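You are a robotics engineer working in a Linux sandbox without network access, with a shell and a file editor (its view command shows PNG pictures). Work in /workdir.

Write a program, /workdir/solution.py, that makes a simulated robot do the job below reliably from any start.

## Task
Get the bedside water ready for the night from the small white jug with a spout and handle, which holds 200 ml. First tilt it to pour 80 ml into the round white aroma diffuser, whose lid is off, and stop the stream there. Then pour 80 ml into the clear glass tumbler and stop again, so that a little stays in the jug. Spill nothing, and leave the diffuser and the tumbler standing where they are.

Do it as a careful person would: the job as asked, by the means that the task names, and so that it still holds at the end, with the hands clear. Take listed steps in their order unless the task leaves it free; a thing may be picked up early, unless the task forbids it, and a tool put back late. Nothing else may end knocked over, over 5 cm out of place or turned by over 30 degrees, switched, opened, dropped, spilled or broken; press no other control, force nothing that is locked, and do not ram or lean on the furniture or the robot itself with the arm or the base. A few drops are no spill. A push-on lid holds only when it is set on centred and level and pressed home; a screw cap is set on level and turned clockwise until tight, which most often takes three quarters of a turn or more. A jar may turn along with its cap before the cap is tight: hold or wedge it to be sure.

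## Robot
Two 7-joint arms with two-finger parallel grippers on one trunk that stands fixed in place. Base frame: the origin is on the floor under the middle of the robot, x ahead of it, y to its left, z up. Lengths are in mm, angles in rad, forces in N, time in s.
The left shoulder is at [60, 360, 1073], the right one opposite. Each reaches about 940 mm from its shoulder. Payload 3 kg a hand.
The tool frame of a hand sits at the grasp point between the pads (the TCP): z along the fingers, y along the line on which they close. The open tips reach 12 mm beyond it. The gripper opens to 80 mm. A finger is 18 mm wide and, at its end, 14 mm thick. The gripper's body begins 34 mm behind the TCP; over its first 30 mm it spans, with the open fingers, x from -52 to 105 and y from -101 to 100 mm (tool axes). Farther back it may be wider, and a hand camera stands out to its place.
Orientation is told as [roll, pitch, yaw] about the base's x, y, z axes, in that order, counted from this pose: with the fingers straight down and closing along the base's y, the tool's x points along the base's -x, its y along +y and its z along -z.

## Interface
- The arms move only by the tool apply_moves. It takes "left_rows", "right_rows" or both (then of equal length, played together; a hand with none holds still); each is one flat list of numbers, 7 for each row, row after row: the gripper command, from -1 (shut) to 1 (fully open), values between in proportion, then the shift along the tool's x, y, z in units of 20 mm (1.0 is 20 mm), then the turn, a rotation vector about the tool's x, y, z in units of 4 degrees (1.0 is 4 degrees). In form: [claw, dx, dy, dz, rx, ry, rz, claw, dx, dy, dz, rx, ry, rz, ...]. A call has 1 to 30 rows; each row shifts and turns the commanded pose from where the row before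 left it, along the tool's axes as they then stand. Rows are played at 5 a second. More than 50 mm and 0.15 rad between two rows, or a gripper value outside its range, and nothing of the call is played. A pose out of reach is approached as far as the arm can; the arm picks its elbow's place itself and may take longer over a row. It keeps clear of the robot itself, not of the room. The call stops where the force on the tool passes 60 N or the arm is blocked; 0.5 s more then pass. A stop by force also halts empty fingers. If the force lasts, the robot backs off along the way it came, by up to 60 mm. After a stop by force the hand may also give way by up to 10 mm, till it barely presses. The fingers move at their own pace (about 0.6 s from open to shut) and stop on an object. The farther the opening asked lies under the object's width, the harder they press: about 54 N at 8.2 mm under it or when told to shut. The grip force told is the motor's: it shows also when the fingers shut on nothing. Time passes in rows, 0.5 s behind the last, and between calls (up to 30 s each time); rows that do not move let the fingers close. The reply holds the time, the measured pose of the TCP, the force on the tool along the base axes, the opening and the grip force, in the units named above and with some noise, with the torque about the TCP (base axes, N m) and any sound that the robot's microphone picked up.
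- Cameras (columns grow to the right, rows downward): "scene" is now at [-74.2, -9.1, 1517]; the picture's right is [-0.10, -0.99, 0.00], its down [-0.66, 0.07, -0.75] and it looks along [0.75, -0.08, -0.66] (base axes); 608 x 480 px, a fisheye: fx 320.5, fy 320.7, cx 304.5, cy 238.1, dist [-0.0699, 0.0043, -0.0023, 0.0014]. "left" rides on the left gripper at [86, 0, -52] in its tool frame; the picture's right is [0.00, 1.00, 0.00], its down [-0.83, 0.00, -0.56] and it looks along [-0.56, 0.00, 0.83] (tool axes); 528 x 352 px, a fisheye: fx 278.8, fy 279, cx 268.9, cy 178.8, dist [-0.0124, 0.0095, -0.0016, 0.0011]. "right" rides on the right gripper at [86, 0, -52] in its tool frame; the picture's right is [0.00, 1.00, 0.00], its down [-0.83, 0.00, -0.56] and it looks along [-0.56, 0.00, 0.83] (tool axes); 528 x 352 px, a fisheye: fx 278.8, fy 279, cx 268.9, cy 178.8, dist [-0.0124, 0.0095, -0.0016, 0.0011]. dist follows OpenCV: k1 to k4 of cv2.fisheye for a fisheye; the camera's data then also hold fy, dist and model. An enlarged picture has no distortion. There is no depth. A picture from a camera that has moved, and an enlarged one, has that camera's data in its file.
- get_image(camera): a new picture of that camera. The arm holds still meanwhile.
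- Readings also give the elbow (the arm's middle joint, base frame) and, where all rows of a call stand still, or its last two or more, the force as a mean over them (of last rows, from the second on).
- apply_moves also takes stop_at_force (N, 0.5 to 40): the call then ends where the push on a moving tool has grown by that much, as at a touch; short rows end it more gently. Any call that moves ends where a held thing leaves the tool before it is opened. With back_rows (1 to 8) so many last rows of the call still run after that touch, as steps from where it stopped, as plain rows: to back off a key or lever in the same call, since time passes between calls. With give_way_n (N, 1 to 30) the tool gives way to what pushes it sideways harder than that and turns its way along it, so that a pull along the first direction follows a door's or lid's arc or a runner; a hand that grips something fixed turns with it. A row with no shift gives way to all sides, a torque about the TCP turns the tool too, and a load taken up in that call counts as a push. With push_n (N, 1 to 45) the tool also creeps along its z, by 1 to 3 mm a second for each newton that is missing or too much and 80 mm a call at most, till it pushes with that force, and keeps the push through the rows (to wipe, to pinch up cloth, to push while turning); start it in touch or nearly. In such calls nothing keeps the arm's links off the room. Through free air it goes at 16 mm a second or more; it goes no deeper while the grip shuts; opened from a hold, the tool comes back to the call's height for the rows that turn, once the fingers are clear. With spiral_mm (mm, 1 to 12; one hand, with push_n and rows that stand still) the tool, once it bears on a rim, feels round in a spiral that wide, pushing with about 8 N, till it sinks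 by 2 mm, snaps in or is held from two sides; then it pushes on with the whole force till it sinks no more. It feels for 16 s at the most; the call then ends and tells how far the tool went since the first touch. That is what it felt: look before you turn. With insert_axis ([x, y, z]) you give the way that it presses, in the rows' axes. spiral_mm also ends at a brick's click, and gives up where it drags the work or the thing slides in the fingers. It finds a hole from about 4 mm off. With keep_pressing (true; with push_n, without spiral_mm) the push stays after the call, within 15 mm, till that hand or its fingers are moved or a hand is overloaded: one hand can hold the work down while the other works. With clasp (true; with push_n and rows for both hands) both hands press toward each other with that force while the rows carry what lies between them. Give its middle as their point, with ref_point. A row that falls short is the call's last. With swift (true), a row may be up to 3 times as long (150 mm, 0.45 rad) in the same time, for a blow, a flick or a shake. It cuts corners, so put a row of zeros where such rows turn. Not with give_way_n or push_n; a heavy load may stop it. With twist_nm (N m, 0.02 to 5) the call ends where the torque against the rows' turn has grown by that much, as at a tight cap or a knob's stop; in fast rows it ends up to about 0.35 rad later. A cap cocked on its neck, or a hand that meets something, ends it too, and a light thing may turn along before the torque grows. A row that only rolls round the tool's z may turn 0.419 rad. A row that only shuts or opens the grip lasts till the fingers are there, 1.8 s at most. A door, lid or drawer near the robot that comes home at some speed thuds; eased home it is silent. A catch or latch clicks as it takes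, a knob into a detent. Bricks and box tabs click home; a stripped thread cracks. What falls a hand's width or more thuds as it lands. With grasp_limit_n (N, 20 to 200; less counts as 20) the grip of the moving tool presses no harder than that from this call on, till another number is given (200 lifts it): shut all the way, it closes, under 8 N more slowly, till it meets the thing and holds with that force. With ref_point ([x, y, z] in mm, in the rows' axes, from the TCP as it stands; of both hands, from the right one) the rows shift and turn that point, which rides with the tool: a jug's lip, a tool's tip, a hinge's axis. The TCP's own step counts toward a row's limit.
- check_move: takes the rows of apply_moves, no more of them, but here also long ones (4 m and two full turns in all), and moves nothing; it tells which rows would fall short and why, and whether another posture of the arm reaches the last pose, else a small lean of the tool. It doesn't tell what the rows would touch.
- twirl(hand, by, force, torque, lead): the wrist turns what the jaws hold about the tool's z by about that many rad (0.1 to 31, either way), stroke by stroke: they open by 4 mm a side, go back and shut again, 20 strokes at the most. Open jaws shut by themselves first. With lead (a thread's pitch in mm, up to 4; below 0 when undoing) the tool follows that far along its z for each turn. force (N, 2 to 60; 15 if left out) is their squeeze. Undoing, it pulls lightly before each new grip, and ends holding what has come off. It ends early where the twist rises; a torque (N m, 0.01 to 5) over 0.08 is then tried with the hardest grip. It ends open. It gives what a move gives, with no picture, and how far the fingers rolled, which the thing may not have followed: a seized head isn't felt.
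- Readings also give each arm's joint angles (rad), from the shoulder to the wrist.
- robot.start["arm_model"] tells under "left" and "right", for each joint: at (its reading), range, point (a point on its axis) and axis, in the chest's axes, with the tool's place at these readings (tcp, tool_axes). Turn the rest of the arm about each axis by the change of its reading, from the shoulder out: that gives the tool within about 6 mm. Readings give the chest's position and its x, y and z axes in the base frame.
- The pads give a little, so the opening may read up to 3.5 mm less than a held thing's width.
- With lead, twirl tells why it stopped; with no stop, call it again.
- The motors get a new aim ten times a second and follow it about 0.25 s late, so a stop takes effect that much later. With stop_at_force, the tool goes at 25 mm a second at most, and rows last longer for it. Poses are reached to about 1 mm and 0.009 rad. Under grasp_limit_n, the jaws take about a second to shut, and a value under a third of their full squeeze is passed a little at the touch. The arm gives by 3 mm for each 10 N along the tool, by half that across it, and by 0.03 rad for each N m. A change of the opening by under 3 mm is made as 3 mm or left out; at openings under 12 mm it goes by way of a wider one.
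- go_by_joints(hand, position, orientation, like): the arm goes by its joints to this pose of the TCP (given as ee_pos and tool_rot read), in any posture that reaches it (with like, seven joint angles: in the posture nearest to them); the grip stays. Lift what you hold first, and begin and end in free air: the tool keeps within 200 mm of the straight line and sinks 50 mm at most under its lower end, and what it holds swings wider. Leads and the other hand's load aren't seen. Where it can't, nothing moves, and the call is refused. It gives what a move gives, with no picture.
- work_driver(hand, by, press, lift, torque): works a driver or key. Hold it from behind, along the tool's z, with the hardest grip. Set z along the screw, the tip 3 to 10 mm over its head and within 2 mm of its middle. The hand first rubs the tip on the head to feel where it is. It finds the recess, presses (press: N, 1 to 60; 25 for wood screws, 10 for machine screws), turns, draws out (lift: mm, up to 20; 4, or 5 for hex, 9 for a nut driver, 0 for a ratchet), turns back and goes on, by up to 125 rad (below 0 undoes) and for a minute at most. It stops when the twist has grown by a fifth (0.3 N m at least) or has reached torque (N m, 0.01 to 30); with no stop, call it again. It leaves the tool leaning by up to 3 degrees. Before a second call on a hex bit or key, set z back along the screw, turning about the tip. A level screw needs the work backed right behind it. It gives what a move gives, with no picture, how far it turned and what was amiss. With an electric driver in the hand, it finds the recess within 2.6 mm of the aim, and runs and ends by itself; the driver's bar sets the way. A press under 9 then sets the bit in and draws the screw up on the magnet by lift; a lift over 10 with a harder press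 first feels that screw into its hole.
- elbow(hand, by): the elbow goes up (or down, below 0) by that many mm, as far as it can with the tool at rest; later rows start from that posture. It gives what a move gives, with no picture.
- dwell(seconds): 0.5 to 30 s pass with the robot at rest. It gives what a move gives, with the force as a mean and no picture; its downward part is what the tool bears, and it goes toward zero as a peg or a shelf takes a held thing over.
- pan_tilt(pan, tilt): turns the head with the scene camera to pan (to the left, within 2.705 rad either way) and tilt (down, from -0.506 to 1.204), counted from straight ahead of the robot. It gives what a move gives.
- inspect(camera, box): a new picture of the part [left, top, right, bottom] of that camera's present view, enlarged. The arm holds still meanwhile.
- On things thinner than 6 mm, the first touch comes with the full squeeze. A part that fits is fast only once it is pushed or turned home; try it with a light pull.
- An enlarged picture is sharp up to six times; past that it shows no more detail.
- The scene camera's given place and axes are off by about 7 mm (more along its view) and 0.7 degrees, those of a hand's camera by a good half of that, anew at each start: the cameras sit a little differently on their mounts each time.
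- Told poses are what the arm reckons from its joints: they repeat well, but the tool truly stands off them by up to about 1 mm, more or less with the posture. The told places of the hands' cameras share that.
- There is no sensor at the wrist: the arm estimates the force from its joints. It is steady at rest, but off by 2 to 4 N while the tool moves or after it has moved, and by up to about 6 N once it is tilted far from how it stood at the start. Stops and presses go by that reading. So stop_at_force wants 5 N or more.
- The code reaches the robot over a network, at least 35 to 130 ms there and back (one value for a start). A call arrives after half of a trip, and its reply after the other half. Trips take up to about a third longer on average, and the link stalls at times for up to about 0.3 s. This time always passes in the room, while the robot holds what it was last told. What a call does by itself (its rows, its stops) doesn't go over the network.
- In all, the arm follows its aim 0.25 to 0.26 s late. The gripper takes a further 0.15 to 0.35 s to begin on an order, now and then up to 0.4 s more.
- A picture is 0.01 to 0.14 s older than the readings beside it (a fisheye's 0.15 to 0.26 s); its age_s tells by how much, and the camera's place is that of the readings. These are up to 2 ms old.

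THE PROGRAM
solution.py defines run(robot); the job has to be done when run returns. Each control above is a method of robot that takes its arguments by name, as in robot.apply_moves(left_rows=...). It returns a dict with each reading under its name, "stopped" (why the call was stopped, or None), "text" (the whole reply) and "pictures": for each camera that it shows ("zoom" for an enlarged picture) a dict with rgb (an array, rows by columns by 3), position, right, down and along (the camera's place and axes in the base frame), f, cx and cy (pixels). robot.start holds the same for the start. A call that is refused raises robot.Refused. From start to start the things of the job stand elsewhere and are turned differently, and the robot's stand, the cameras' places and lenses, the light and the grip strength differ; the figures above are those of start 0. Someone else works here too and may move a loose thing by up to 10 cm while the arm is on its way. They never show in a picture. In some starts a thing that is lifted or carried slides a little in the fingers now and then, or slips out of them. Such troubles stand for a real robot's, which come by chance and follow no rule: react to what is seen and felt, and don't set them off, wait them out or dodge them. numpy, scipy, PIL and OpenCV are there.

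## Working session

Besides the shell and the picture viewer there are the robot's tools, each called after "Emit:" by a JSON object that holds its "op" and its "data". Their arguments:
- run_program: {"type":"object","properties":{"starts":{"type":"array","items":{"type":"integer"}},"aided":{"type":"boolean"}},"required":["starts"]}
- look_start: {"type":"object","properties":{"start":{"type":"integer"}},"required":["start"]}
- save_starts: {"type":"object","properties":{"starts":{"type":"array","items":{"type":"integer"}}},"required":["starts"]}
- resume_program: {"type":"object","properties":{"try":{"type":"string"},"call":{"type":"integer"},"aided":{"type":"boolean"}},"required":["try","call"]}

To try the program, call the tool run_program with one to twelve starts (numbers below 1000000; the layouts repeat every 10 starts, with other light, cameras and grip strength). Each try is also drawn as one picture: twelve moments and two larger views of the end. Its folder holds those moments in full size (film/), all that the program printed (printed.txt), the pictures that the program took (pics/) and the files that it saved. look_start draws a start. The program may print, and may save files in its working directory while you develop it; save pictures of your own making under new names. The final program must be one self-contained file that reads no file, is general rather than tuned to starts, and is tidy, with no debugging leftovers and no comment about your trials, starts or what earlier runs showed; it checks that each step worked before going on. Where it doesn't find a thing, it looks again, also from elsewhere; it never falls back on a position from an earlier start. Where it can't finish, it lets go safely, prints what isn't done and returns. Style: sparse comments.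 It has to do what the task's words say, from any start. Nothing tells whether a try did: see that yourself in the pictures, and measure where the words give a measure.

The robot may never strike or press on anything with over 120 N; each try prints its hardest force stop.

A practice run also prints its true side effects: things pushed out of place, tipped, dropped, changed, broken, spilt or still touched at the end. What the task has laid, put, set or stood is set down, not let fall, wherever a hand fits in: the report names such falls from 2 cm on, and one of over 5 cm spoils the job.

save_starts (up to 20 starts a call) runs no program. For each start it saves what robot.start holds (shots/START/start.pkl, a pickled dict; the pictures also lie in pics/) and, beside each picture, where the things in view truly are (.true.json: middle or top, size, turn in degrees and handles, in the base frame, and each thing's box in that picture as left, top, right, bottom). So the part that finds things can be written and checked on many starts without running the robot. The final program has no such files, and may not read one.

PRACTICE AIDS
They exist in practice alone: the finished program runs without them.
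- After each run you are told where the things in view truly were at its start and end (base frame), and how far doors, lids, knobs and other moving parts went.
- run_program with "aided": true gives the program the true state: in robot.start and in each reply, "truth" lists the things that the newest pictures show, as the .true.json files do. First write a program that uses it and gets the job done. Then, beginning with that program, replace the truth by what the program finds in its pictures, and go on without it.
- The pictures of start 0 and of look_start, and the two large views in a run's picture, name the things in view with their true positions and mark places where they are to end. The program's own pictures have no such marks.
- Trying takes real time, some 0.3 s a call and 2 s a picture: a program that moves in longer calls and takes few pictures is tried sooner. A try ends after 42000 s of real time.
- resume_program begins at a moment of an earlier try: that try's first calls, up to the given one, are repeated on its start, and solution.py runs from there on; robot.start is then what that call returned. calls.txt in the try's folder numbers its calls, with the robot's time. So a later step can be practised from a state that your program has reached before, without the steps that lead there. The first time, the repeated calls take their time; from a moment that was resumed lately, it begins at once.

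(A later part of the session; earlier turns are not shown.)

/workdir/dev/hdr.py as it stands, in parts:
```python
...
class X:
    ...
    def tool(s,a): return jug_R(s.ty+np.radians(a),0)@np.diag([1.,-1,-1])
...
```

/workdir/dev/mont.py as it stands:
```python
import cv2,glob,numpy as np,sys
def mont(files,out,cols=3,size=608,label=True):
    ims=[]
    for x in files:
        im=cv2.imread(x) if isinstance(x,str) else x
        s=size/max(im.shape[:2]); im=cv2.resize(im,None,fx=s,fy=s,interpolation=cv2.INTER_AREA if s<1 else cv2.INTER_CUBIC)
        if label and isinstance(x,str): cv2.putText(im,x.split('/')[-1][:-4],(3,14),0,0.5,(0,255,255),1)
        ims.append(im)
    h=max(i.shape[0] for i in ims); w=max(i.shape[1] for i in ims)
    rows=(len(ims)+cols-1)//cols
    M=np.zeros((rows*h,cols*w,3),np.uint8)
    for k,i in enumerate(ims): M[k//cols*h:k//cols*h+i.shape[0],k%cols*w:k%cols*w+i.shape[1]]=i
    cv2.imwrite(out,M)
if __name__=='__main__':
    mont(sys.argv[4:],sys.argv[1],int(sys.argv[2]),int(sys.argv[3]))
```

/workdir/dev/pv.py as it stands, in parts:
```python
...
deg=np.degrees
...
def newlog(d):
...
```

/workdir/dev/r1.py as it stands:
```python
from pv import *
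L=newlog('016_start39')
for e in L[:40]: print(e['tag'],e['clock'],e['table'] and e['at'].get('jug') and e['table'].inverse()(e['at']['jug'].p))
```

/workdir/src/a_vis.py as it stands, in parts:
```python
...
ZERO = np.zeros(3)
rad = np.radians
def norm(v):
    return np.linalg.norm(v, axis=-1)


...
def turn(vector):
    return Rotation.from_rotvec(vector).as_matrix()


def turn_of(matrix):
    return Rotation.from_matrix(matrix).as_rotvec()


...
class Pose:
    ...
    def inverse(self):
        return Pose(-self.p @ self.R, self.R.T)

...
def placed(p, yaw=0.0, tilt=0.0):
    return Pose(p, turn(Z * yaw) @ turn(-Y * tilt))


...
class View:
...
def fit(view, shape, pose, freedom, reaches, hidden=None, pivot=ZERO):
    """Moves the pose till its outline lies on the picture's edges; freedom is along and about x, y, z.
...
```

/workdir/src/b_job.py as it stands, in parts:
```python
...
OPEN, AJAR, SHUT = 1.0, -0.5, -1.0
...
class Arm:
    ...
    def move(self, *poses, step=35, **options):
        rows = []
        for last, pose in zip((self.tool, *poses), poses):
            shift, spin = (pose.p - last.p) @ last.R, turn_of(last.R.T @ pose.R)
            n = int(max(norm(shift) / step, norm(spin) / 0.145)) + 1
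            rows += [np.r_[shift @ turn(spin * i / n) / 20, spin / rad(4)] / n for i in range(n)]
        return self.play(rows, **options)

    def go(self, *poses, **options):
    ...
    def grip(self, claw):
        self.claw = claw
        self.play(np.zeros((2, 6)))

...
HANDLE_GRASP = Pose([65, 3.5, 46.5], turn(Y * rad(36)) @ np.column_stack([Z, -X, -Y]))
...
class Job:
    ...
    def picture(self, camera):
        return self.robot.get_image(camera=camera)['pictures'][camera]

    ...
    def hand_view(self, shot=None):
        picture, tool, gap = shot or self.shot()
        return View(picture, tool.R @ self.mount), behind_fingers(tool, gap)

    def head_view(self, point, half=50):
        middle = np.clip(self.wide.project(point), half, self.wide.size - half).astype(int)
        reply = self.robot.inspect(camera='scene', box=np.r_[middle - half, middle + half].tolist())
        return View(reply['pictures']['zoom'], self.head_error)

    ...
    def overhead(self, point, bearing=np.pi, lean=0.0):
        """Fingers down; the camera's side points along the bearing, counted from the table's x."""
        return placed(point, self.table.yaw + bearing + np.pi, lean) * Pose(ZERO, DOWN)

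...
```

View /tmp/m1.png

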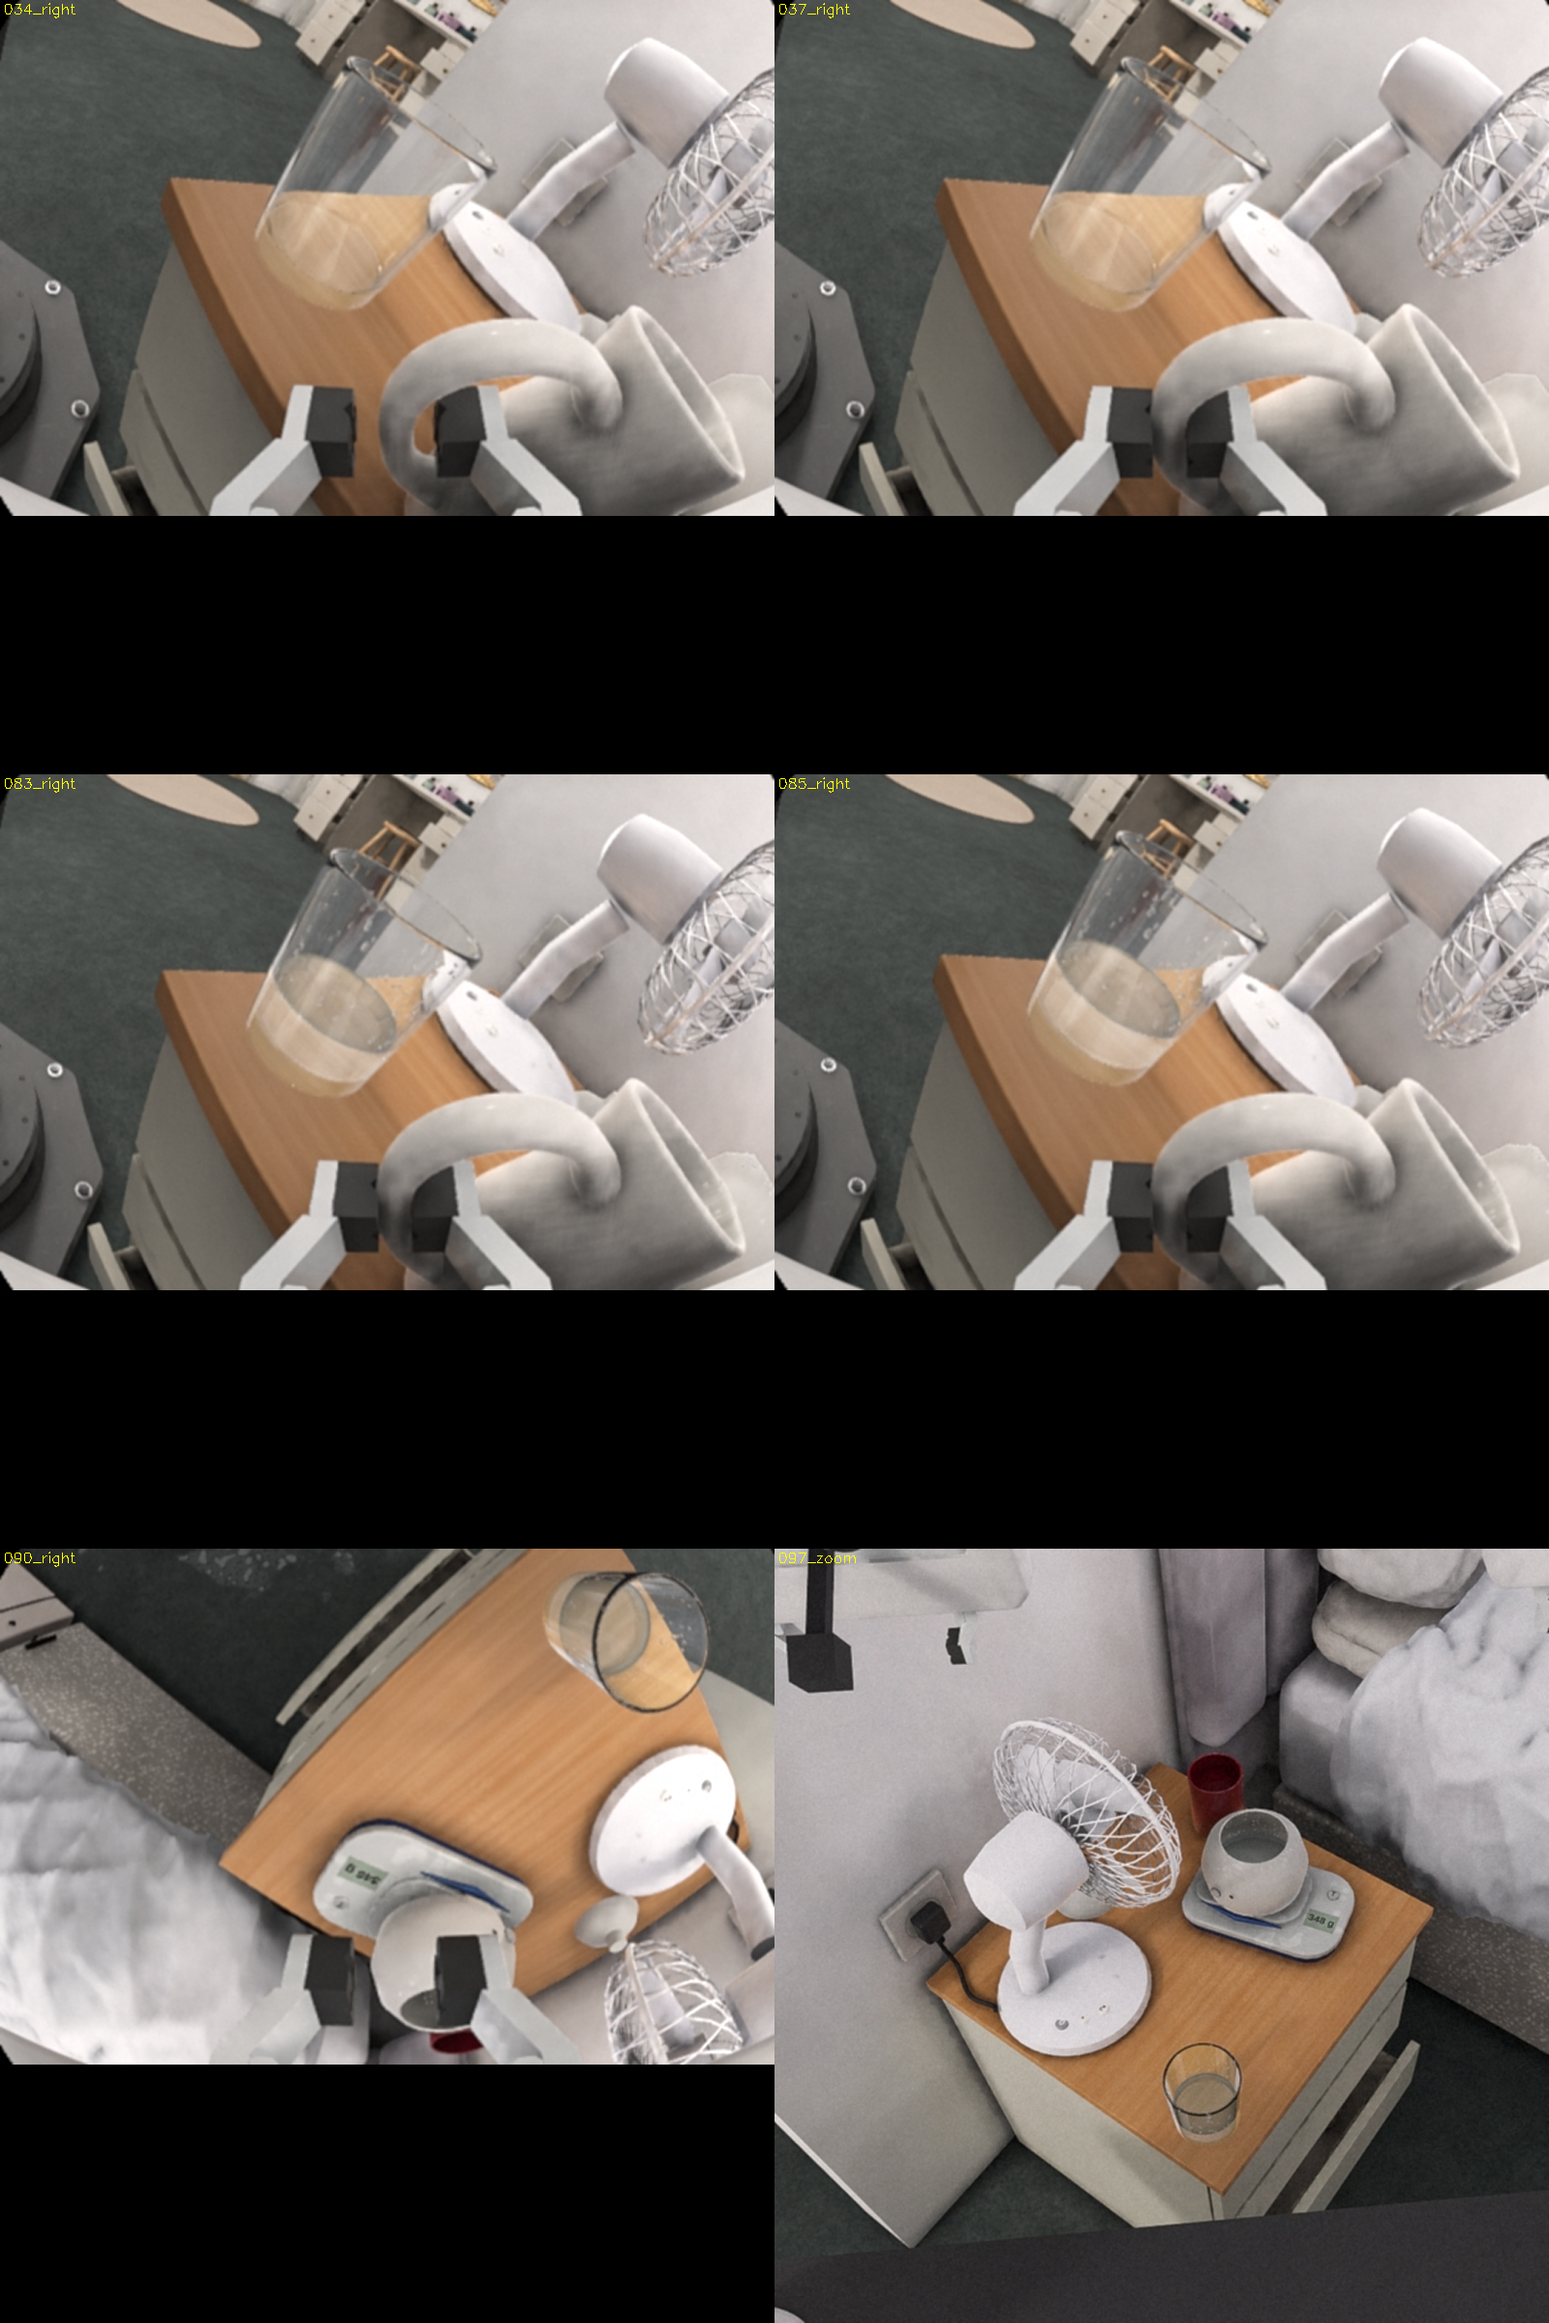

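```bash
cd /workdir; sed -n 66,80p runs/016_start39/calls.txt; cat > dev/r2.py <<'E'
from pv import *
L=newlog('016_start39')
e=L[29]; print(repr(e['at']['jug'].p),e['at']['jug'].yaw, repr(e['table'].p), e['table'].yaw, e['state']['mount'])
for k in (9,10,28,29):
    e=L[k]; J=L[29]['at']['jug']; g=J.inverse()*e['tool']; print(k,g.p,deg(turn_of(g.R@(turn(Y * rad(36)) @ np.column_stack([Z, -X, -Y])).T)))
E
python dev/r2.py; for s in 32 33 36 37 38; do echo == $s; grep -n -B6 -A3 "measure" runs/016_start$s/trace.txt | tail -12 | cut -c1-150 >/dev/null; tail -n 32 runs/016_start$s/trace.txt | grep -v " q 0" | cut -c1-130 | head -12; done
```

```text
66 90.9 s get_image
67 93.8 s apply_moves
68 96.1 s apply_moves
69 96.2 s get_image
70 97.7 s apply_moves
71 97.9 s get_image
72 99.4 s apply_moves
73 101.2 s apply_moves
74 105.6 s apply_moves
75 105.7 s get_image
76 105.9 s get_image
77 110.0 s apply_moves
78 111.2 s pan_tilt
79 112.3 s dwell
80 112.4 s get_image
array([444.98, -88.98, 501.82]) -3.0720673341711295 array([ 430.12, -135.81,  501.86]) 0.8584386852442341 [-1.74 -1.06  1.73]
9 [64.6   3.84 46.38] [ 0.06 -0.09  0.23]
10 [64.79  3.73 46.48] [ 0.06 -0.32  0.17]
28 [64.36  3.36 55.88] [ 0.06 -1.    0.11]
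29 [63.99  3.68 46.98] [ 0.06 -0.83 -0.  ]
== 32
  95.9   move 3 [-0.428, 1.607, 0.433, 1.934, 1.318, 1.031, -0.885] F [2.1, -3.8, 1.7] gap 20.2 0.0
  97.7   move 6 [-0.504, 1.543, 0.328, 1.972, 1.223, 1.121, -0.855] F [1.6, -3.1, 1.5] gap 20.2 0.2
 102.0   move 19 [0.984, 0.501, -0.176, 2.531, 0.602, 0.147, 0.288] F [-0.4, -0.2, -0.1] gap 20.2 0.0
 106.3   move 25 [1.744, 0.937, -0.798, 2.365, 1.546, 0.623, 2.08] F [0.1, -1.2, 0.2] gap 79.6 0.0
 107.1   move 7 [1.744, 0.935, -0.798, 2.365, 1.546, 0.621, 2.079] F [0.4, -1.8, -0.6] gap 79.6 0.0
 107.9   move 30 [1.775, 0.951, -0.829, 2.372, 1.557, 0.651, 2.08] F [0.4, -0.1, 0.9] gap 79.6 0.1
 108.6   move 4 [1.775, 0.951, -0.829, 2.372, 1.555, 0.651, 2.08] F [0.3, -0.4, 0.6] gap 79.6 0.1
 112.8   move 18 [2.395, 0.634, -2.325, 2.519, 0.499, 1.141, -0.264] F [0.0, 1.0, 0.3] gap 79.6 0.0
 121.4   move 8 [2.393, -0.304, -2.016, 2.393, -0.456, 0.663, 0.0] F [1.4, -1.0, -0.2] gap 79.6 0.0
 123.2   move 6 [2.597, -0.85, -2.25, 2.21, -1.173, 0.688, 0.485] F [0.4, -0.7, 0.2] gap 79.6 0.1
 125.0   move 6 [2.676, -1.051, -2.122, 2.347, -1.524, 0.833, 0.981] F [0.2, -1.2, 2.5] gap 79.6 0.0
 125.0 measure [ 394.02 -116.14  504.6 ] 41.78 {'jug': [411.2, -73.1, 504.6], 'diffuser': [611.0, -69.6, 504.6], 'tumbler': [344.4
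== 33
  91.0 track tilt -0.23 true None seat [64.2  3.1 48.3] rot [-0.3 -1.9  0. ] q 1.0 gap 7.8
  92.6   move 4 [2.494, -1.724, -2.585, 1.868, 1.042, 0.874, -0.67] F [-3.4, 1.8, 0.9] gap 7.8 66.1
  94.3   move 3 [2.494, -1.726, -2.585, 1.864, 1.04, 0.874, -0.67] F [-3.1, 0.1, 1.1] gap 19.9 0.1
  96.2   move 7 [2.414, -1.642, -2.681, 1.899, 0.965, 0.979, -0.635] F [-2.0, 3.8, 0.8] gap 19.9 0.1
 101.1   move 19 [2.855, -0.745, -2.436, 2.36, -1.23, 0.49, 1.531] F [0.0, 0.1, 3.4] gap 19.9 0.1
 102.9   move 25 [2.857, -0.771, -2.449, 2.342, -1.223, 0.49, 2.075] F [0.5, -0.3, 1.9] gap 79.8 0.1
 103.6   move 19 [2.852, -0.775, -2.445, 2.34, -1.211, 0.496, 2.077] F [-0.2, -0.4, 1.4] gap 79.8 0.0
 108.4   move 21 [1.339, -0.892, -1.028, 2.482, -0.757, 1.314, 0.763] F [-0.5, -1.1, 2.4] gap 79.8 0.1
 117.0   move 8 [2.154, -0.833, -1.765, 2.241, -1.03, 1.016, 0.304] F [1.6, -2.6, 1.1] gap 79.8 0.0
 118.8   move 6 [2.463, -1.03, -2.122, 2.107, -1.281, 0.862, 0.445] F [1.4, -1.7, 0.8] gap 79.8 0.1
 120.6   move 6 [2.653, -1.031, -2.15, 2.293, -1.473, 0.806, 0.894] F [2.0, -0.2, 2.3] gap 79.8 0.0
 120.6 measure [ 436.69 -134.23  498.6 ] 40.91 {'jug': [453.1, -84.4, 498.6], 'diffuser': [653.4, -88.0, 498.6], 'tumbler': [401.1
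== 36
 101.5   move 3 [-0.463, 1.642, 0.44, 1.768, 1.087, 1.136, -0.656] F [1.6, 0.0, 3.0] gap 20.2 0.0
 103.4   move 6 [-0.534, 1.604, 0.349, 1.756, 1.009, 1.241, -0.627] F [3.1, 0.7, 2.0] gap 20.2 0.1
 107.8   move 19 [0.827, 0.531, -0.155, 2.452, 0.438, 0.182, 0.26] F [0.3, -1.3, -0.3] gap 20.2 0.1
 112.5   move 25 [1.705, 1.077, -0.89, 2.274, 1.569, 0.754, 2.077] F [-0.1, -1.0, -1.0] gap 80.0 0.1
 113.3   move 6 [1.703, 1.075, -0.888, 2.276, 1.567, 0.752, 2.075] F [-1.6, -1.1, -0.4] gap 80.0 0.1
 114.2   move 30 [1.726, 1.073, -0.913, 2.288, 1.56, 0.77, 2.082] F [0.7, -1.0, -0.6] gap 80.0 0.1
 115.0   move 3 [1.726, 1.073, -0.913, 2.288, 1.56, 0.77, 2.082] F [0.7, -1.3, -0.5] gap 80.0 0.0
 119.4   move 19 [2.33, 0.668, -2.276, 2.508, 0.545, 1.166, -0.304] F [0.6, 0.9, -0.6] gap 80.0 0.0
 128.7   move 8 [1.23, 0.435, -0.913, 2.18, 0.503, 0.752, -0.806] F [0.4, -0.1, -0.5] gap 80.0 0.1
 130.5   move 6 [1.014, 0.754, -0.604, 2.054, 0.796, 0.581, -0.948] F [-0.8, -0.9, 0.6] gap 80.0 0.0
 132.5   move 6 [1.269, 0.67, -0.496, 2.3, 0.941, 0.375, -0.822] F [-0.1, 0.6, -0.2] gap 80.0 0.1
 132.5 measure [ 445.77 -131.8   503.89] 45.0 {'jug': [459.1, -86.9, 503.9], 'diffuser': [661.3, -67.1, 503.9], 'tumbler': [418.7,
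== 37
 109.5   move 25 [1.342, 0.902, -0.663, 2.349, 1.569, 0.508, 2.065] F [-1.0, -0.9, -0.7] gap 79.6 0.0
 110.2   move 4 [1.365, 0.922, -0.684, 2.347, 1.585, 0.531, 2.073] F [-0.7, 0.4, -1.0] gap 79.6 0.1
 111.0   move 30 [1.339, 0.89, -0.661, 2.354, 1.557, 0.501, 2.08] F [-0.3, 0.5, -1.3] gap 79.6 0.1
 111.8   move 2 [1.339, 0.89, -0.661, 2.354, 1.557, 0.501, 2.08] F [-0.4, 0.5, -1.2] gap 79.6 0.0
 116.4   move 20 [2.405, 0.63, -2.332, 2.524, 0.497, 1.129, -0.262] F [-0.6, 0.3, -1.6] gap 79.6 0.1
 131.3   move 7 [2.265, -0.239, -2.119, 2.407, -0.356, 0.642, -0.351] F [0.6, 0.4, -2.2] gap 79.6 0.1
 133.1   move 6 [2.464, -0.75, -2.354, 2.248, -1.065, 0.581, 0.168] F [0.5, -1.6, -1.0] gap 79.6 0.1
 135.0   move 6 [2.513, -0.805, -2.276, 2.484, -1.47, 0.583, 0.738] F [2.3, -0.8, -2.1] gap 79.6 0.0
 135.0 measure [ 446.28 -219.58  492.09] 44.17 {'jug': [462.4, -173.3, 492.1], 'diffuser': [662.4, -160.2, 492.1], 'tumbler': [437
 140.3   move 20 [2.487, -1.271, -2.346, 2.169, -1.756, 0.77, -1.696] F [-0.3, -1.5, -1.5] gap 79.6 0.0
 142.8   move 6 [2.478, -1.403, -2.363, 2.086, -1.861, 0.801, -1.691] F [1.2, -0.9, -0.5] gap 79.6 0.1
 144.9   move 3 [2.478, -1.403, -2.365, 2.086, -1.861, 0.799, -1.693] F [1.4, -0.8, -0.5] gap 61.0 59.9
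== 38
 106.3   move 3 [-0.264, 1.627, 0.44, 1.716, 1.215, 1.094, -0.644] F [0.0, 0.2, -1.5] gap 19.7 0.1
 108.3   move 7 [-0.344, 1.58, 0.349, 1.735, 1.136, 1.189, -0.614] F [-0.7, -1.0, 1.6] gap 19.7 0.1
 112.7   move 19 [0.922, 0.604, -0.168, 2.346, 0.463, 0.222, 0.211] F [-1.2, 1.4, -0.7] gap 19.7 0.0
 117.4   move 25 [1.766, 1.169, -0.909, 2.168, 1.574, 0.812, 2.068] F [0.5, 1.3, -0.3] gap 79.9 0.1
 118.2   move 6 [1.766, 1.166, -0.908, 2.169, 1.573, 0.81, 2.066] F [0.2, 1.5, -1.2] gap 79.9 0.1
 119.1   move 30 [1.775, 1.15, -0.92, 2.182, 1.559, 0.812, 2.072] F [0.1, 0.3, -0.7] gap 79.9 0.2
 119.9   move 4 [1.775, 1.15, -0.92, 2.182, 1.559, 0.812, 2.072] F [0.1, 0.3, -0.7] gap 79.9 0.2
 124.1   move 18 [2.272, 0.717, -2.224, 2.505, 0.593, 1.19, -0.339] F [-0.4, 0.3, -1.7] gap 79.9 0.1
 133.4   move 9 [1.351, 0.501, -0.934, 2.115, 0.571, 0.801, -0.845] F [1.0, -0.4, -0.5] gap 79.9 0.1
 135.3   move 6 [1.148, 0.808, -0.641, 1.986, 0.833, 0.627, -0.965] F [-0.6, 1.8, 0.5] gap 79.9 0.0
 137.3   move 6 [1.422, 0.709, -0.548, 2.251, 0.946, 0.428, -0.826] F [0.5, 2.8, 0.3] gap 79.9 0.2
 137.3 measure [449.61 -82.44 492.66] 52.07 {'jug': [459.4, -31.5, 492.7], 'diffuser': [652.2, 9.2, 492.7], 'tumbler': [384.0, 107
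```

```bash
cd /workdir; cat > dev/z_rel.py <<'E'


def run(robot):
    job = Job(robot)
    job.table = placed([430.12, -135.81, 501.86], 0.8584386852442341)
    job.at['jug'] = placed([444.98, -88.98, 501.82], -3.0720673341711295)
    job.mount = np.array([-1.74, -1.06, 1.73])
    a = job.arm
    a.claw = SHUT
    job.wide = View(job.picture('scene'))
    def look(t):
        job.picture('right'); job.head_view(job.at['jug'].p + 50 * Z, 60)
        print(t, np.round((job.at['jug'].inverse() * a.tool).p, 1), a.gap)
    look('start')
    a.grip(AJAR)
    look('ajar')
    beside = job.at['jug'] * HANDLE_GRASP * Pose(-70 * Z)
    beside = a.tool * Pose(a.tool.inverse()(beside.p) * Z)
    a.go(beside, step=14)
    look('out')
    high = job.at['jug'].p + job.table.R @ [-30, 0, 230]
    a.go(beside + 50 * Z)
    look('up50')
    a.go(beside + 150 * Z)
    look('up150')
    a.go(job.overhead(high, rad(135)))
    look('high')
E
cat src/a_vis.py src/b_job.py dev/z_rel.py > solution.py
```

```text
(no output)
```

Emit:
{"op": "resume_program", "data": {"try": "016_start39", "call": 71}}

```text
start 39: the program ran to its end; ended at 109 s after 18 calls; force stops 0; side effects: milk jug tipped; spilled 27 ml or g; something was spilt; picture: runs/017_start39/film.png
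truly, at the start (base frame, mm): milk jug middle [459.0, -29.0, 551.0], turned 50.0 degrees; aroma diffuser middle [641.0, -53.0, 577.0], turned -130.0 degrees; tumbler middle [356.0, 23.0, 547.0], turned -70.0 degrees; fan head middle [587.0, 136.0, 723.0], turned to -0.0 degrees (shut 0.0, open 25.0); fan rotor middle [601.0, 124.0, 723.0], turned to -0.0 degrees (shut 0.0, open 360.0); desk fan plug middle [582.0, 325.0, 591.0], turned -40.0 degrees; desk fan middle [529.0, 169.0, 589.0], turned 50.0 degrees; fan off button middle [471.0, 179.0, 524.0], slid to -0.0 (shut 0.0, open 3.0); fan low button middle [477.0, 154.0, 524.0], slid to -0.0 (shut 0.0, open 3.0); fan high button middle [485.0, 134.0, 524.0], slid to -0.0 (shut 0.0, open 3.0); desk fan cord middle [548.0, 297.0, 517.0]; aroma diffuser power button middle [599.0, -4.0, 577.0], slid to -0.0 (shut 0.0, open 3.0); diffuser lid middle [671.0, 160.0, 521.0], turned -130.0 degrees
truly, at the end (base frame, mm): milk jug middle [393.0, -175.0, 31.0], turned 3.0 degrees; aroma diffuser middle [641.0, -53.0, 577.0], turned -130.0 degrees; tumbler middle [356.0, 23.0, 547.0], turned -70.0 degrees; aroma diffuser power button middle [599.0, -4.0, 577.0], slid to -0.0 (shut 0.0, open 3.0); parcel scale tare button middle [619.0, -147.0, 525.0], slid to -0.0 (shut 0.0, open 3.0); fan rotor middle [601.0, 124.0, 723.0], turned to -0.0 degrees (shut 0.0, open 360.0); fan head middle [587.0, 136.0, 723.0], turned to -0.0 degrees (shut 0.0, open 25.0); parcel scale middle [624.0, -69.0, 516.0], turned -116.0 degrees; fan high button middle [485.0, 134.0, 524.0], slid to -0.0 (shut 0.0, open 3.0); fan low button middle [477.0, 154.0, 524.0], slid to -0.0 (shut 0.0, open 3.0); fan off button middle [471.0, 179.0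, 524.0], slid to -0.0 (shut 0.0, open 3.0); desk fan middle [529.0, 169.0, 589.0], turned 50.0 degrees; top bedside drawer middle [539.0, -12.0, 384.0], slid to 0.0 (shut 0.0, open 292.0); jar candle middle [771.0, -14.0, 548.0], turned -130.0 degrees; diffuser lid middle [671.0, 160.0, 521.0], turned -130.0 degrees
truly, parts that move: fan head turns from 0 (shut) to 25 (open) degrees: -0 at the start, -0 to -0 on the way, -0 at the end; fan rotor turns from 0 (shut) to 360 (open) degrees: -0 at the start, -0 to -0 on the way, -0 at the end; fan off button slides from 0 (shut) to 3 (open) mm: -0 at the start, -0 to -0 on the way, -0 at the end; fan low button slides from 0 (shut) to 3 (open) mm: -0 at the start, -0 to -0 on the way, -0 at the end; fan high button slides from 0 (shut) to 3 (open) mm: -0 at the start, -0 to -0 on the way, -0 at the end; aroma diffuser power button slides from 0 (shut) to 3 (open) mm: -0 at the start, -0 to -0 on the way, -0 at the end; parcel scale tare button slides from 0 (shut) to 3 (open) mm: -0 at the start, -0 to -0 on the way, -0 at the end; top bedside drawer slides from 0 (shut) to 292 (open) mm: 0 at the start, 0 to 0 on the way, 0 at the end
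start [63.7  3.7 46.9] 7.9
ajar [64.   4.  46.2] 19.8
out [63.6 73.7 46.3] 19.8
up50 [63.4 73.4 95.8] 20.5
up150 [ 65.   73.4 196.1] 20.5
high [ 20.9  20.5 231.6] 19.8
```

```bash
cd /workdir; P=runs/017_start39/pics; ls $P/*.png | tr '\n' ' '; python dev/mont.py /tmp/m1.png 4 480 $(ls $P/*right.png | tail -6 | head -4) $(ls $P/*zoom.png | tail -6 | head -4)
```

```text
runs/017_start39/pics/087_right.png runs/017_start39/pics/088_scene.png runs/017_start39/pics/089_right.png runs/017_start39/pics/090_zoom.png runs/017_start39/pics/092_right.png runs/017_start39/pics/093_zoom.png runs/017_start39/pics/095_right.png runs/017_start39/pics/096_zoom.png runs/017_start39/pics/099_right.png runs/017_start39/pics/100_zoom.png runs/017_start39/pics/102_right.png runs/017_start39/pics/103_zoom.png runs/017_start39/pics/105_right.png runs/017_start39/pics/107_zoom.png 
```

View /tmp/m1.png

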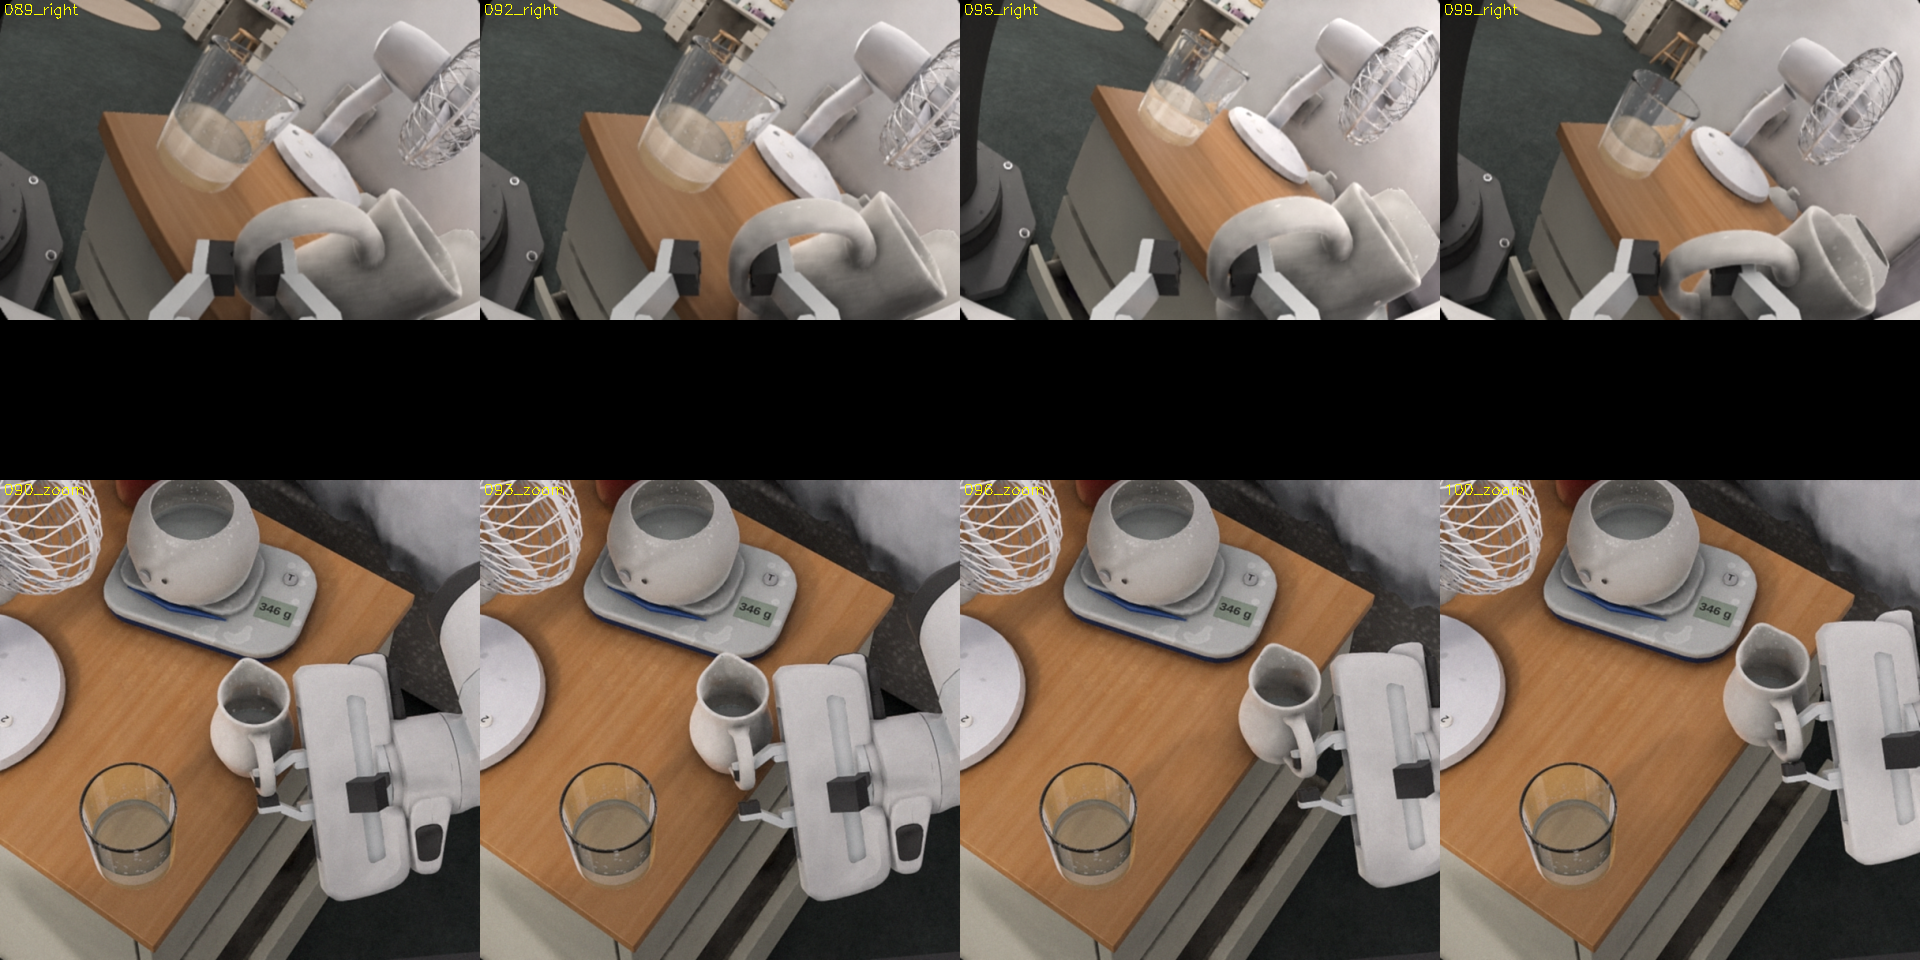

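```bash
cd /workdir; cat > dev/z_rel.py <<'E'


def run(robot):
    job = Job(robot)
    job.table = placed([430.12, -135.81, 501.86], 0.8584386852442341)
    J = job.at['jug'] = placed([444.98, -88.98, 501.82], -3.0720673341711295)
    job.mount = np.array([-1.74, -1.06, 1.73])
    a = job.arm
    a.claw = SHUT
    hold = a.tool.inverse() * J
    gap0 = a.gap
    def look(t):
        view, hidden = job.hand_view()
        fits = [fit(view, held_jug_shape, g, [3, 3, 3, 0.1, 0.1, 0.1], (5, 3, 1.5, 0.7), hidden, HANDLE_GRASP.p)
                for g in (J, a.tool * Pose((a.gap - gap0) / 2 * Y) * hold)]
        jug, q = max(fits, key=lambda f: f[1])
        d = J.inverse() * jug
        print(t, 'tool', np.round((J.inverse() * a.tool).p, 1), a.gap, 'seat moved', np.round(d(HANDLE_GRASP.p) - HANDLE_GRASP.p, 1),
              'rot', np.round(np.degrees(turn_of(d.R)), 1), 'q', round(q, 2))
    look('start')
    a.grip(AJAR)
    look('ajar')
    T = a.tool
    STEPS
    a.move(T * Pose(-20 * Z), step=8)
    look('out20')
E
sed 's/STEPS/a.wait(2); look("wait"); a.move(T + -4 * Z, step=3); look("down"); a.move(T, step=3); look("back"); a.move(T * Pose(ZERO, turn(Z * 0.14))); look("roll+"); a.move(T * Pose(ZERO, turn(Z * -0.14))); look("roll-"); a.move(T); look("back")/' dev/z_rel.py > /tmp/z.py; cat src/a_vis.py src/b_job.py /tmp/z.py > solution.py; for s in 30 31 32 33 34 35 36 37 38; do echo $s; grep " jug " runs/016_start$s/trace.txt | cut -c1-60 | tr '\n' '|'; echo; done
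```

```text
30
  19.2 jug [81.7 48.  -0.5] -0.63 q 0.92|  34.4 jug [44.2 19.4 -0.5] 135.03 q 0.9|  45.2 jug [42.8 20.8  0.4] 135.39 q 0.93|  49.2 jug [42.6 20.6 -0.2] 135.5 q 0.86| 100.7 jug [42.8 19.3  0. ] 135.11 q 0.92| 106.4 jug [45.8 16.8 -0.6] 134.9 q 0.93| 121.7 jug [82.1 49.  -0.3] -0.54 q 0.96|
31
  19.1 jug [123.   68.2  -0.6] 176.9 q 0.88|  32.5 jug [43.  25.1  0.1] 134.4 q 0.93|  41.2 jug [45.4 27.5  2. ] 135.04 q 0.93|  45.3 jug [45.1 26.2  1.5] 134.76 q 0.93| 102.0 jug [41.1 26.   1.2] 133.59 q 0.95| 103.8 jug [42.6 26.5  1.4] 133.39 q 0.85| 117.9 jug [120.7  67.3   0.4] 176.39 q 0.85|
32
  18.4 jug [81.3 48.5  0.9] -1.32 q 0.94|  33.6 jug [45.2 20.5  1.5] 135.32 q 0.89|  44.4 jug [43.9 22.2  2.1] 136.12 q 0.91|  48.4 jug [43.7 21.3  1.6] 135.62 q 0.83| 102.0 jug [41.4 22.3  0.9] 135.33 q 0.95| 130.2 jug [44.2 19.4  0.1] 135.11 q 0.94| 145.6 jug [80.7 47.2 -0.1] -1.8 q 0.96|
33
  19.1 jug [76.  48.2 -0.3] -0.09 q 0.93|  34.0 jug [45.4 25.2 -0.2] 134.81 q 0.94|  44.8 jug [44.6 26.   0. ] 134.97 q 0.94|  48.8 jug [47.3 27.6 -0.5] 138.33 q 0.91| 101.1 jug [45.1 27.9 -0.4] 136.19 q 0.96| 125.8 jug [46.3 27.  -0. ] 136.04 q 0.97| 140.7 jug [76.6 48.2  0.2] -0.74 q 0.94|
34
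  19.0 jug [102.3  49.2   0.4] -171.26 q 0.91|  32.9 jug [43.8 25.2  0.4] 134.79 q 0.99|  41.6 jug [44.5 24.4  1.2] 135.19 q 0.96|  45.6 jug [44.6 24.   0.7] 135.31 q 1.0|  99.9 jug [43.2 24.3  0.3] 134.65 q 0.96| 101.6 jug [44.2 24.6  0.9] 134.55 q 0.94| 115.5 jug [101.8  49.8   0.6] -170.95 q 0.91|
35
  20.1 jug [100.1  59.3  -0.5] -160.61 q 0.92|  34.6 jug [44.2 26.8 -0.7] 134.85 q 0.94|  43.5 jug [45.6 25.3  0.1] 134.96 q 0.98|  47.7 jug [45.8 24.4  0. ] 134.88 q 0.91| 104.5 jug [43.9 25.2 -0.8] 132.72 q 0.92| 106.4 jug [45.2 25.4 -0.4] 132.59 q 0.98| 121.1 jug [97.9 59.6 -0.7] -160.44 q 0.94|
36
  20.2 jug [81.8 50.7 -0.3] -1.26 q 0.96|  35.6 jug [41.9 23.2 -0.4] 139.03 q 0.92|  46.8 jug [40.9 21.7 -1.2] 139.45 q 0.97|  50.8 jug [41.3 22.  -1.2] 139.14 q 0.94| 107.8 jug [40.7 22.3 -0.6] 139.72 q 0.93| 137.9 jug [43.4 21.9 -0.1] 139.44 q 0.96| 154.1 jug [83.2 50.1 -0.5] -0.75 q 0.98|
37
  19.4 jug [75.8 46.6 -0.9] 0.62 q 0.95|  34.6 jug [45.1 24.5 -1.4] 134.8 q 0.93|  45.6 jug [44.  24.6 -0.9] 135.03 q 0.93|  49.5 jug [44.4 23.7 -1.1] 134.91 q 0.91| 104.5 jug [43.4 23.2 -1.2] 137.61 q 0.96| 140.3 jug [45.4 21.1  0.2] 137.15 q 0.97| 155.5 jug [77.8 46.  -0.1] 0.01 q 0.97|
38
  20.8 jug [80.1 50.9 -0.6] -0.07 q 0.93|  36.5 jug [43.8 26.6 -0.4] 134.79 q 0.92|  47.6 jug [43.5 25.9 -0.7] 135.18 q 0.93|  51.7 jug [43.9 25.8 -0.4] 134.75 q 0.87| 112.7 jug [44.6 23.1 -0.3] 135.43 q 0.97| 142.7 jug [46.5 24.1 -1.2] 135.26 q 0.93| 158.5 jug [80.8 50.4 -1.3] -0.19 q 0.96|
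```

Emit:
{"op": "resume_program", "data": {"try": "016_start39", "call": 71}}

```text
start 39: the program ran to its end; ended at 111 s after 17 calls; force stops 0; side effects: none; picture: runs/018_start39/film.png
truly, at the start (base frame, mm): milk jug middle [459.0, -29.0, 551.0], turned 50.0 degrees; aroma diffuser middle [641.0, -53.0, 577.0], turned -130.0 degrees; tumbler middle [356.0, 23.0, 547.0], turned -70.0 degrees; fan head middle [587.0, 136.0, 723.0], turned to -0.0 degrees (shut 0.0, open 25.0); fan rotor middle [601.0, 124.0, 723.0], turned to -0.0 degrees (shut 0.0, open 360.0); desk fan plug middle [582.0, 325.0, 591.0], turned -40.0 degrees; desk fan middle [529.0, 169.0, 589.0], turned 50.0 degrees; fan off button middle [471.0, 179.0, 524.0], slid to -0.0 (shut 0.0, open 3.0); fan low button middle [477.0, 154.0, 524.0], slid to -0.0 (shut 0.0, open 3.0); fan high button middle [485.0, 134.0, 524.0], slid to -0.0 (shut 0.0, open 3.0); desk fan cord middle [548.0, 297.0, 517.0]; aroma diffuser power button middle [599.0, -4.0, 577.0], slid to -0.0 (shut 0.0, open 3.0); diffuser lid middle [671.0, 160.0, 521.0], turned -130.0 degrees
truly, at the end (base frame, mm): milk jug middle [431.0, -89.0, 551.0], turned -174.0 degrees; aroma diffuser middle [641.0, -53.0, 577.0], turned -130.0 degrees; tumbler middle [356.0, 23.0, 547.0], turned -70.0 degrees; top bedside drawer middle [539.0, -12.0, 384.0], slid to 0.0 (shut 0.0, open 292.0); parcel scale middle [624.0, -69.0, 516.0], turned -116.0 degrees; desk fan middle [529.0, 169.0, 589.0], turned 50.0 degrees; middle bedside drawer middle [541.0, -9.0, 239.0], slid to 0.0 (shut 0.0, open 292.0); fan head middle [587.0, 136.0, 723.0], turned to -0.0 degrees (shut 0.0, open 25.0);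 fan rotor middle [601.0, 124.0, 723.0], turned to -0.0 degrees (shut 0.0, open 360.0); jar candle middle [771.0, -14.0, 548.0], turned -130.0 degrees; diffuser lid middle [671.0, 160.0, 521.0], turned -130.0 degrees; desk fan cord middle [548.0, 297.0, 517.0]
truly, parts that move: fan head turns from 0 (shut) to 25 (open) degrees: -0 at the start, -0 to -0 on the way, -0 at the end; fan rotor turns from 0 (shut) to 360 (open) degrees: -0 at the start, -0 to -0 on the way, -0 at the end; fan off button slides from 0 (shut) to 3 (open) mm: -0 at the start, -0 to -0 on the way, -0 at the end; fan low button slides from 0 (shut) to 3 (open) mm: -0 at the start, -0 to -0 on the way, -0 at the end; fan high button slides from 0 (shut) to 3 (open) mm: -0 at the start, -0 to -0 on the way, -0 at the end; aroma diffuser power button slides from 0 (shut) to 3 (open) mm: -0 at the start, -0 to -0 on the way, -0 at the end; top bedside drawer slides from 0 (shut) to 292 (open) mm: 0 at the start, 0 to 0 on the way, 0 at the end; middle bedside drawer slides from 0 (shut) to 292 (open) mm: 0 at the start, 0 to 0 on the way, 0 at the end
start tool [63.8  3.6 46.9] 7.9 seat moved [0.2 0.7 0.3] rot [ 0.9 -1.   0.1] q 0.88
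ajar tool [63.6  3.5 46.9] 19.8 seat moved [-5.4 -0.3  2.9] rot [ 0.1 -1.9  0.1] q 0.93
wait tool [63.7  3.6 46.7] 19.8 seat moved [-5.1 -0.2  2.6] rot [-0.1 -1.8  0. ] q 0.92
down tool [63.4  3.6 43.5] 20.0 seat moved [-5.7 -0.4 -0.4] rot [0.1 0.2 0.4] q 0.92
back tool [63.6  4.  45.8] 19.8 seat moved [-3.3  0.8  2.7] rot [-1.  -2.6  2.3] q 0.88
roll+ tool [63.8  2.9 47.3] 19.8 seat moved [-3.8  1.1 -0.3] rot [0.2 0.2 1.4] q 0.97
roll- tool [63.4  3.1 46.8] 19.8 seat moved [-2.3  1.   0.4] rot [-1.1 -1.6  2.7] q 0.81
back tool [63.6  3.8 47.1] 19.8 seat moved [-4.3  0.1 -0.2] rot [0.  0.2 1.5] q 0.97
out20 tool [63.1 23.9 46.7] 19.8 seat moved [-3.6  0.7 -0.3] rot [0.1 0.1 1.8] q 0.99
```

```bash
cd /workdir; cat > dev/z_rel2.py <<'E'


def run(robot):
    job = Job(robot)
    job.table = placed([430.12, -135.81, 501.86], 0.8584386852442341)
    S = {'J': placed([444.98, -88.98, 501.82], -3.0720673341711295)}
    J0 = S['J']
    job.mount = np.array([-1.74, -1.06, 1.73])
    a = job.arm
    a.claw = SHUT
    hold = a.tool.inverse() * S['J']
    out = open('exp.txt', 'w')
    def look(t):
        J = S['J']
        view, hidden = job.hand_view()
        fits = [fit(view, held_jug_shape, g, [3, 3, 3, 0.1, 0.1, 0.1], (5, 3, 1.5, 0.7), hidden, HANDLE_GRASP.p)
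                for g in (J, J * Pose(-5 * X), a.tool * Pose((a.gap - 8) / 2 * Y) * hold)]
        jug, q = max(fits, key=lambda f: f[1])
        d = J.inverse() * jug
        print(t, 'tool', np.round((jug.inverse() * a.tool).p, 1), a.gap, 'moved', np.round(d(HANDLE_GRASP.p) - HANDLE_GRASP.p, 1),
              'rot', np.round(np.degrees(turn_of(d.R)), 1), 'q', round(q, 2), file=out, flush=True)
        return jug, norm(d(HANDLE_GRASP.p) - HANDLE_GRASP.p)
    rng = np.random.default_rng(1)
    for k in range(14):
        a.grip(AJAR)
        jug, moved = look(f'{k} ajar')
        T = a.tool
        if moved > 3.5:
            a.move(*((T + -2 * Z) * placed(ZERO, s) for s in (0.14, -0.14)), T, T * Pose(-22 * Z), step=8)
            jug, moved = look('   rocked, out')
        jug = placed([*jug.p[:2], J0.p[2]], jug.yaw)
        g = jug * HANDLE_GRASP * Pose([rng.uniform(-1, 1.5), 0, rng.uniform(-1, 1)])
        a.move(g, step=8)
        a.grip(SHUT)
        hold = a.tool.inverse() * jug
        a.move((J0 + 15 * Z) * hold.inverse(), (J0 + 15 * Z) * hold.inverse(), (J0 + 5 * Z) * hold.inverse(), (J0 + -0.3 * Z) * hold.inverse(), step=8)
        S['J'] = J0
    a.grip(AJAR)
E
cat src/a_vis.py src/b_job.py dev/z_rel2.py > solution.py
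```

```text
(no output)
```

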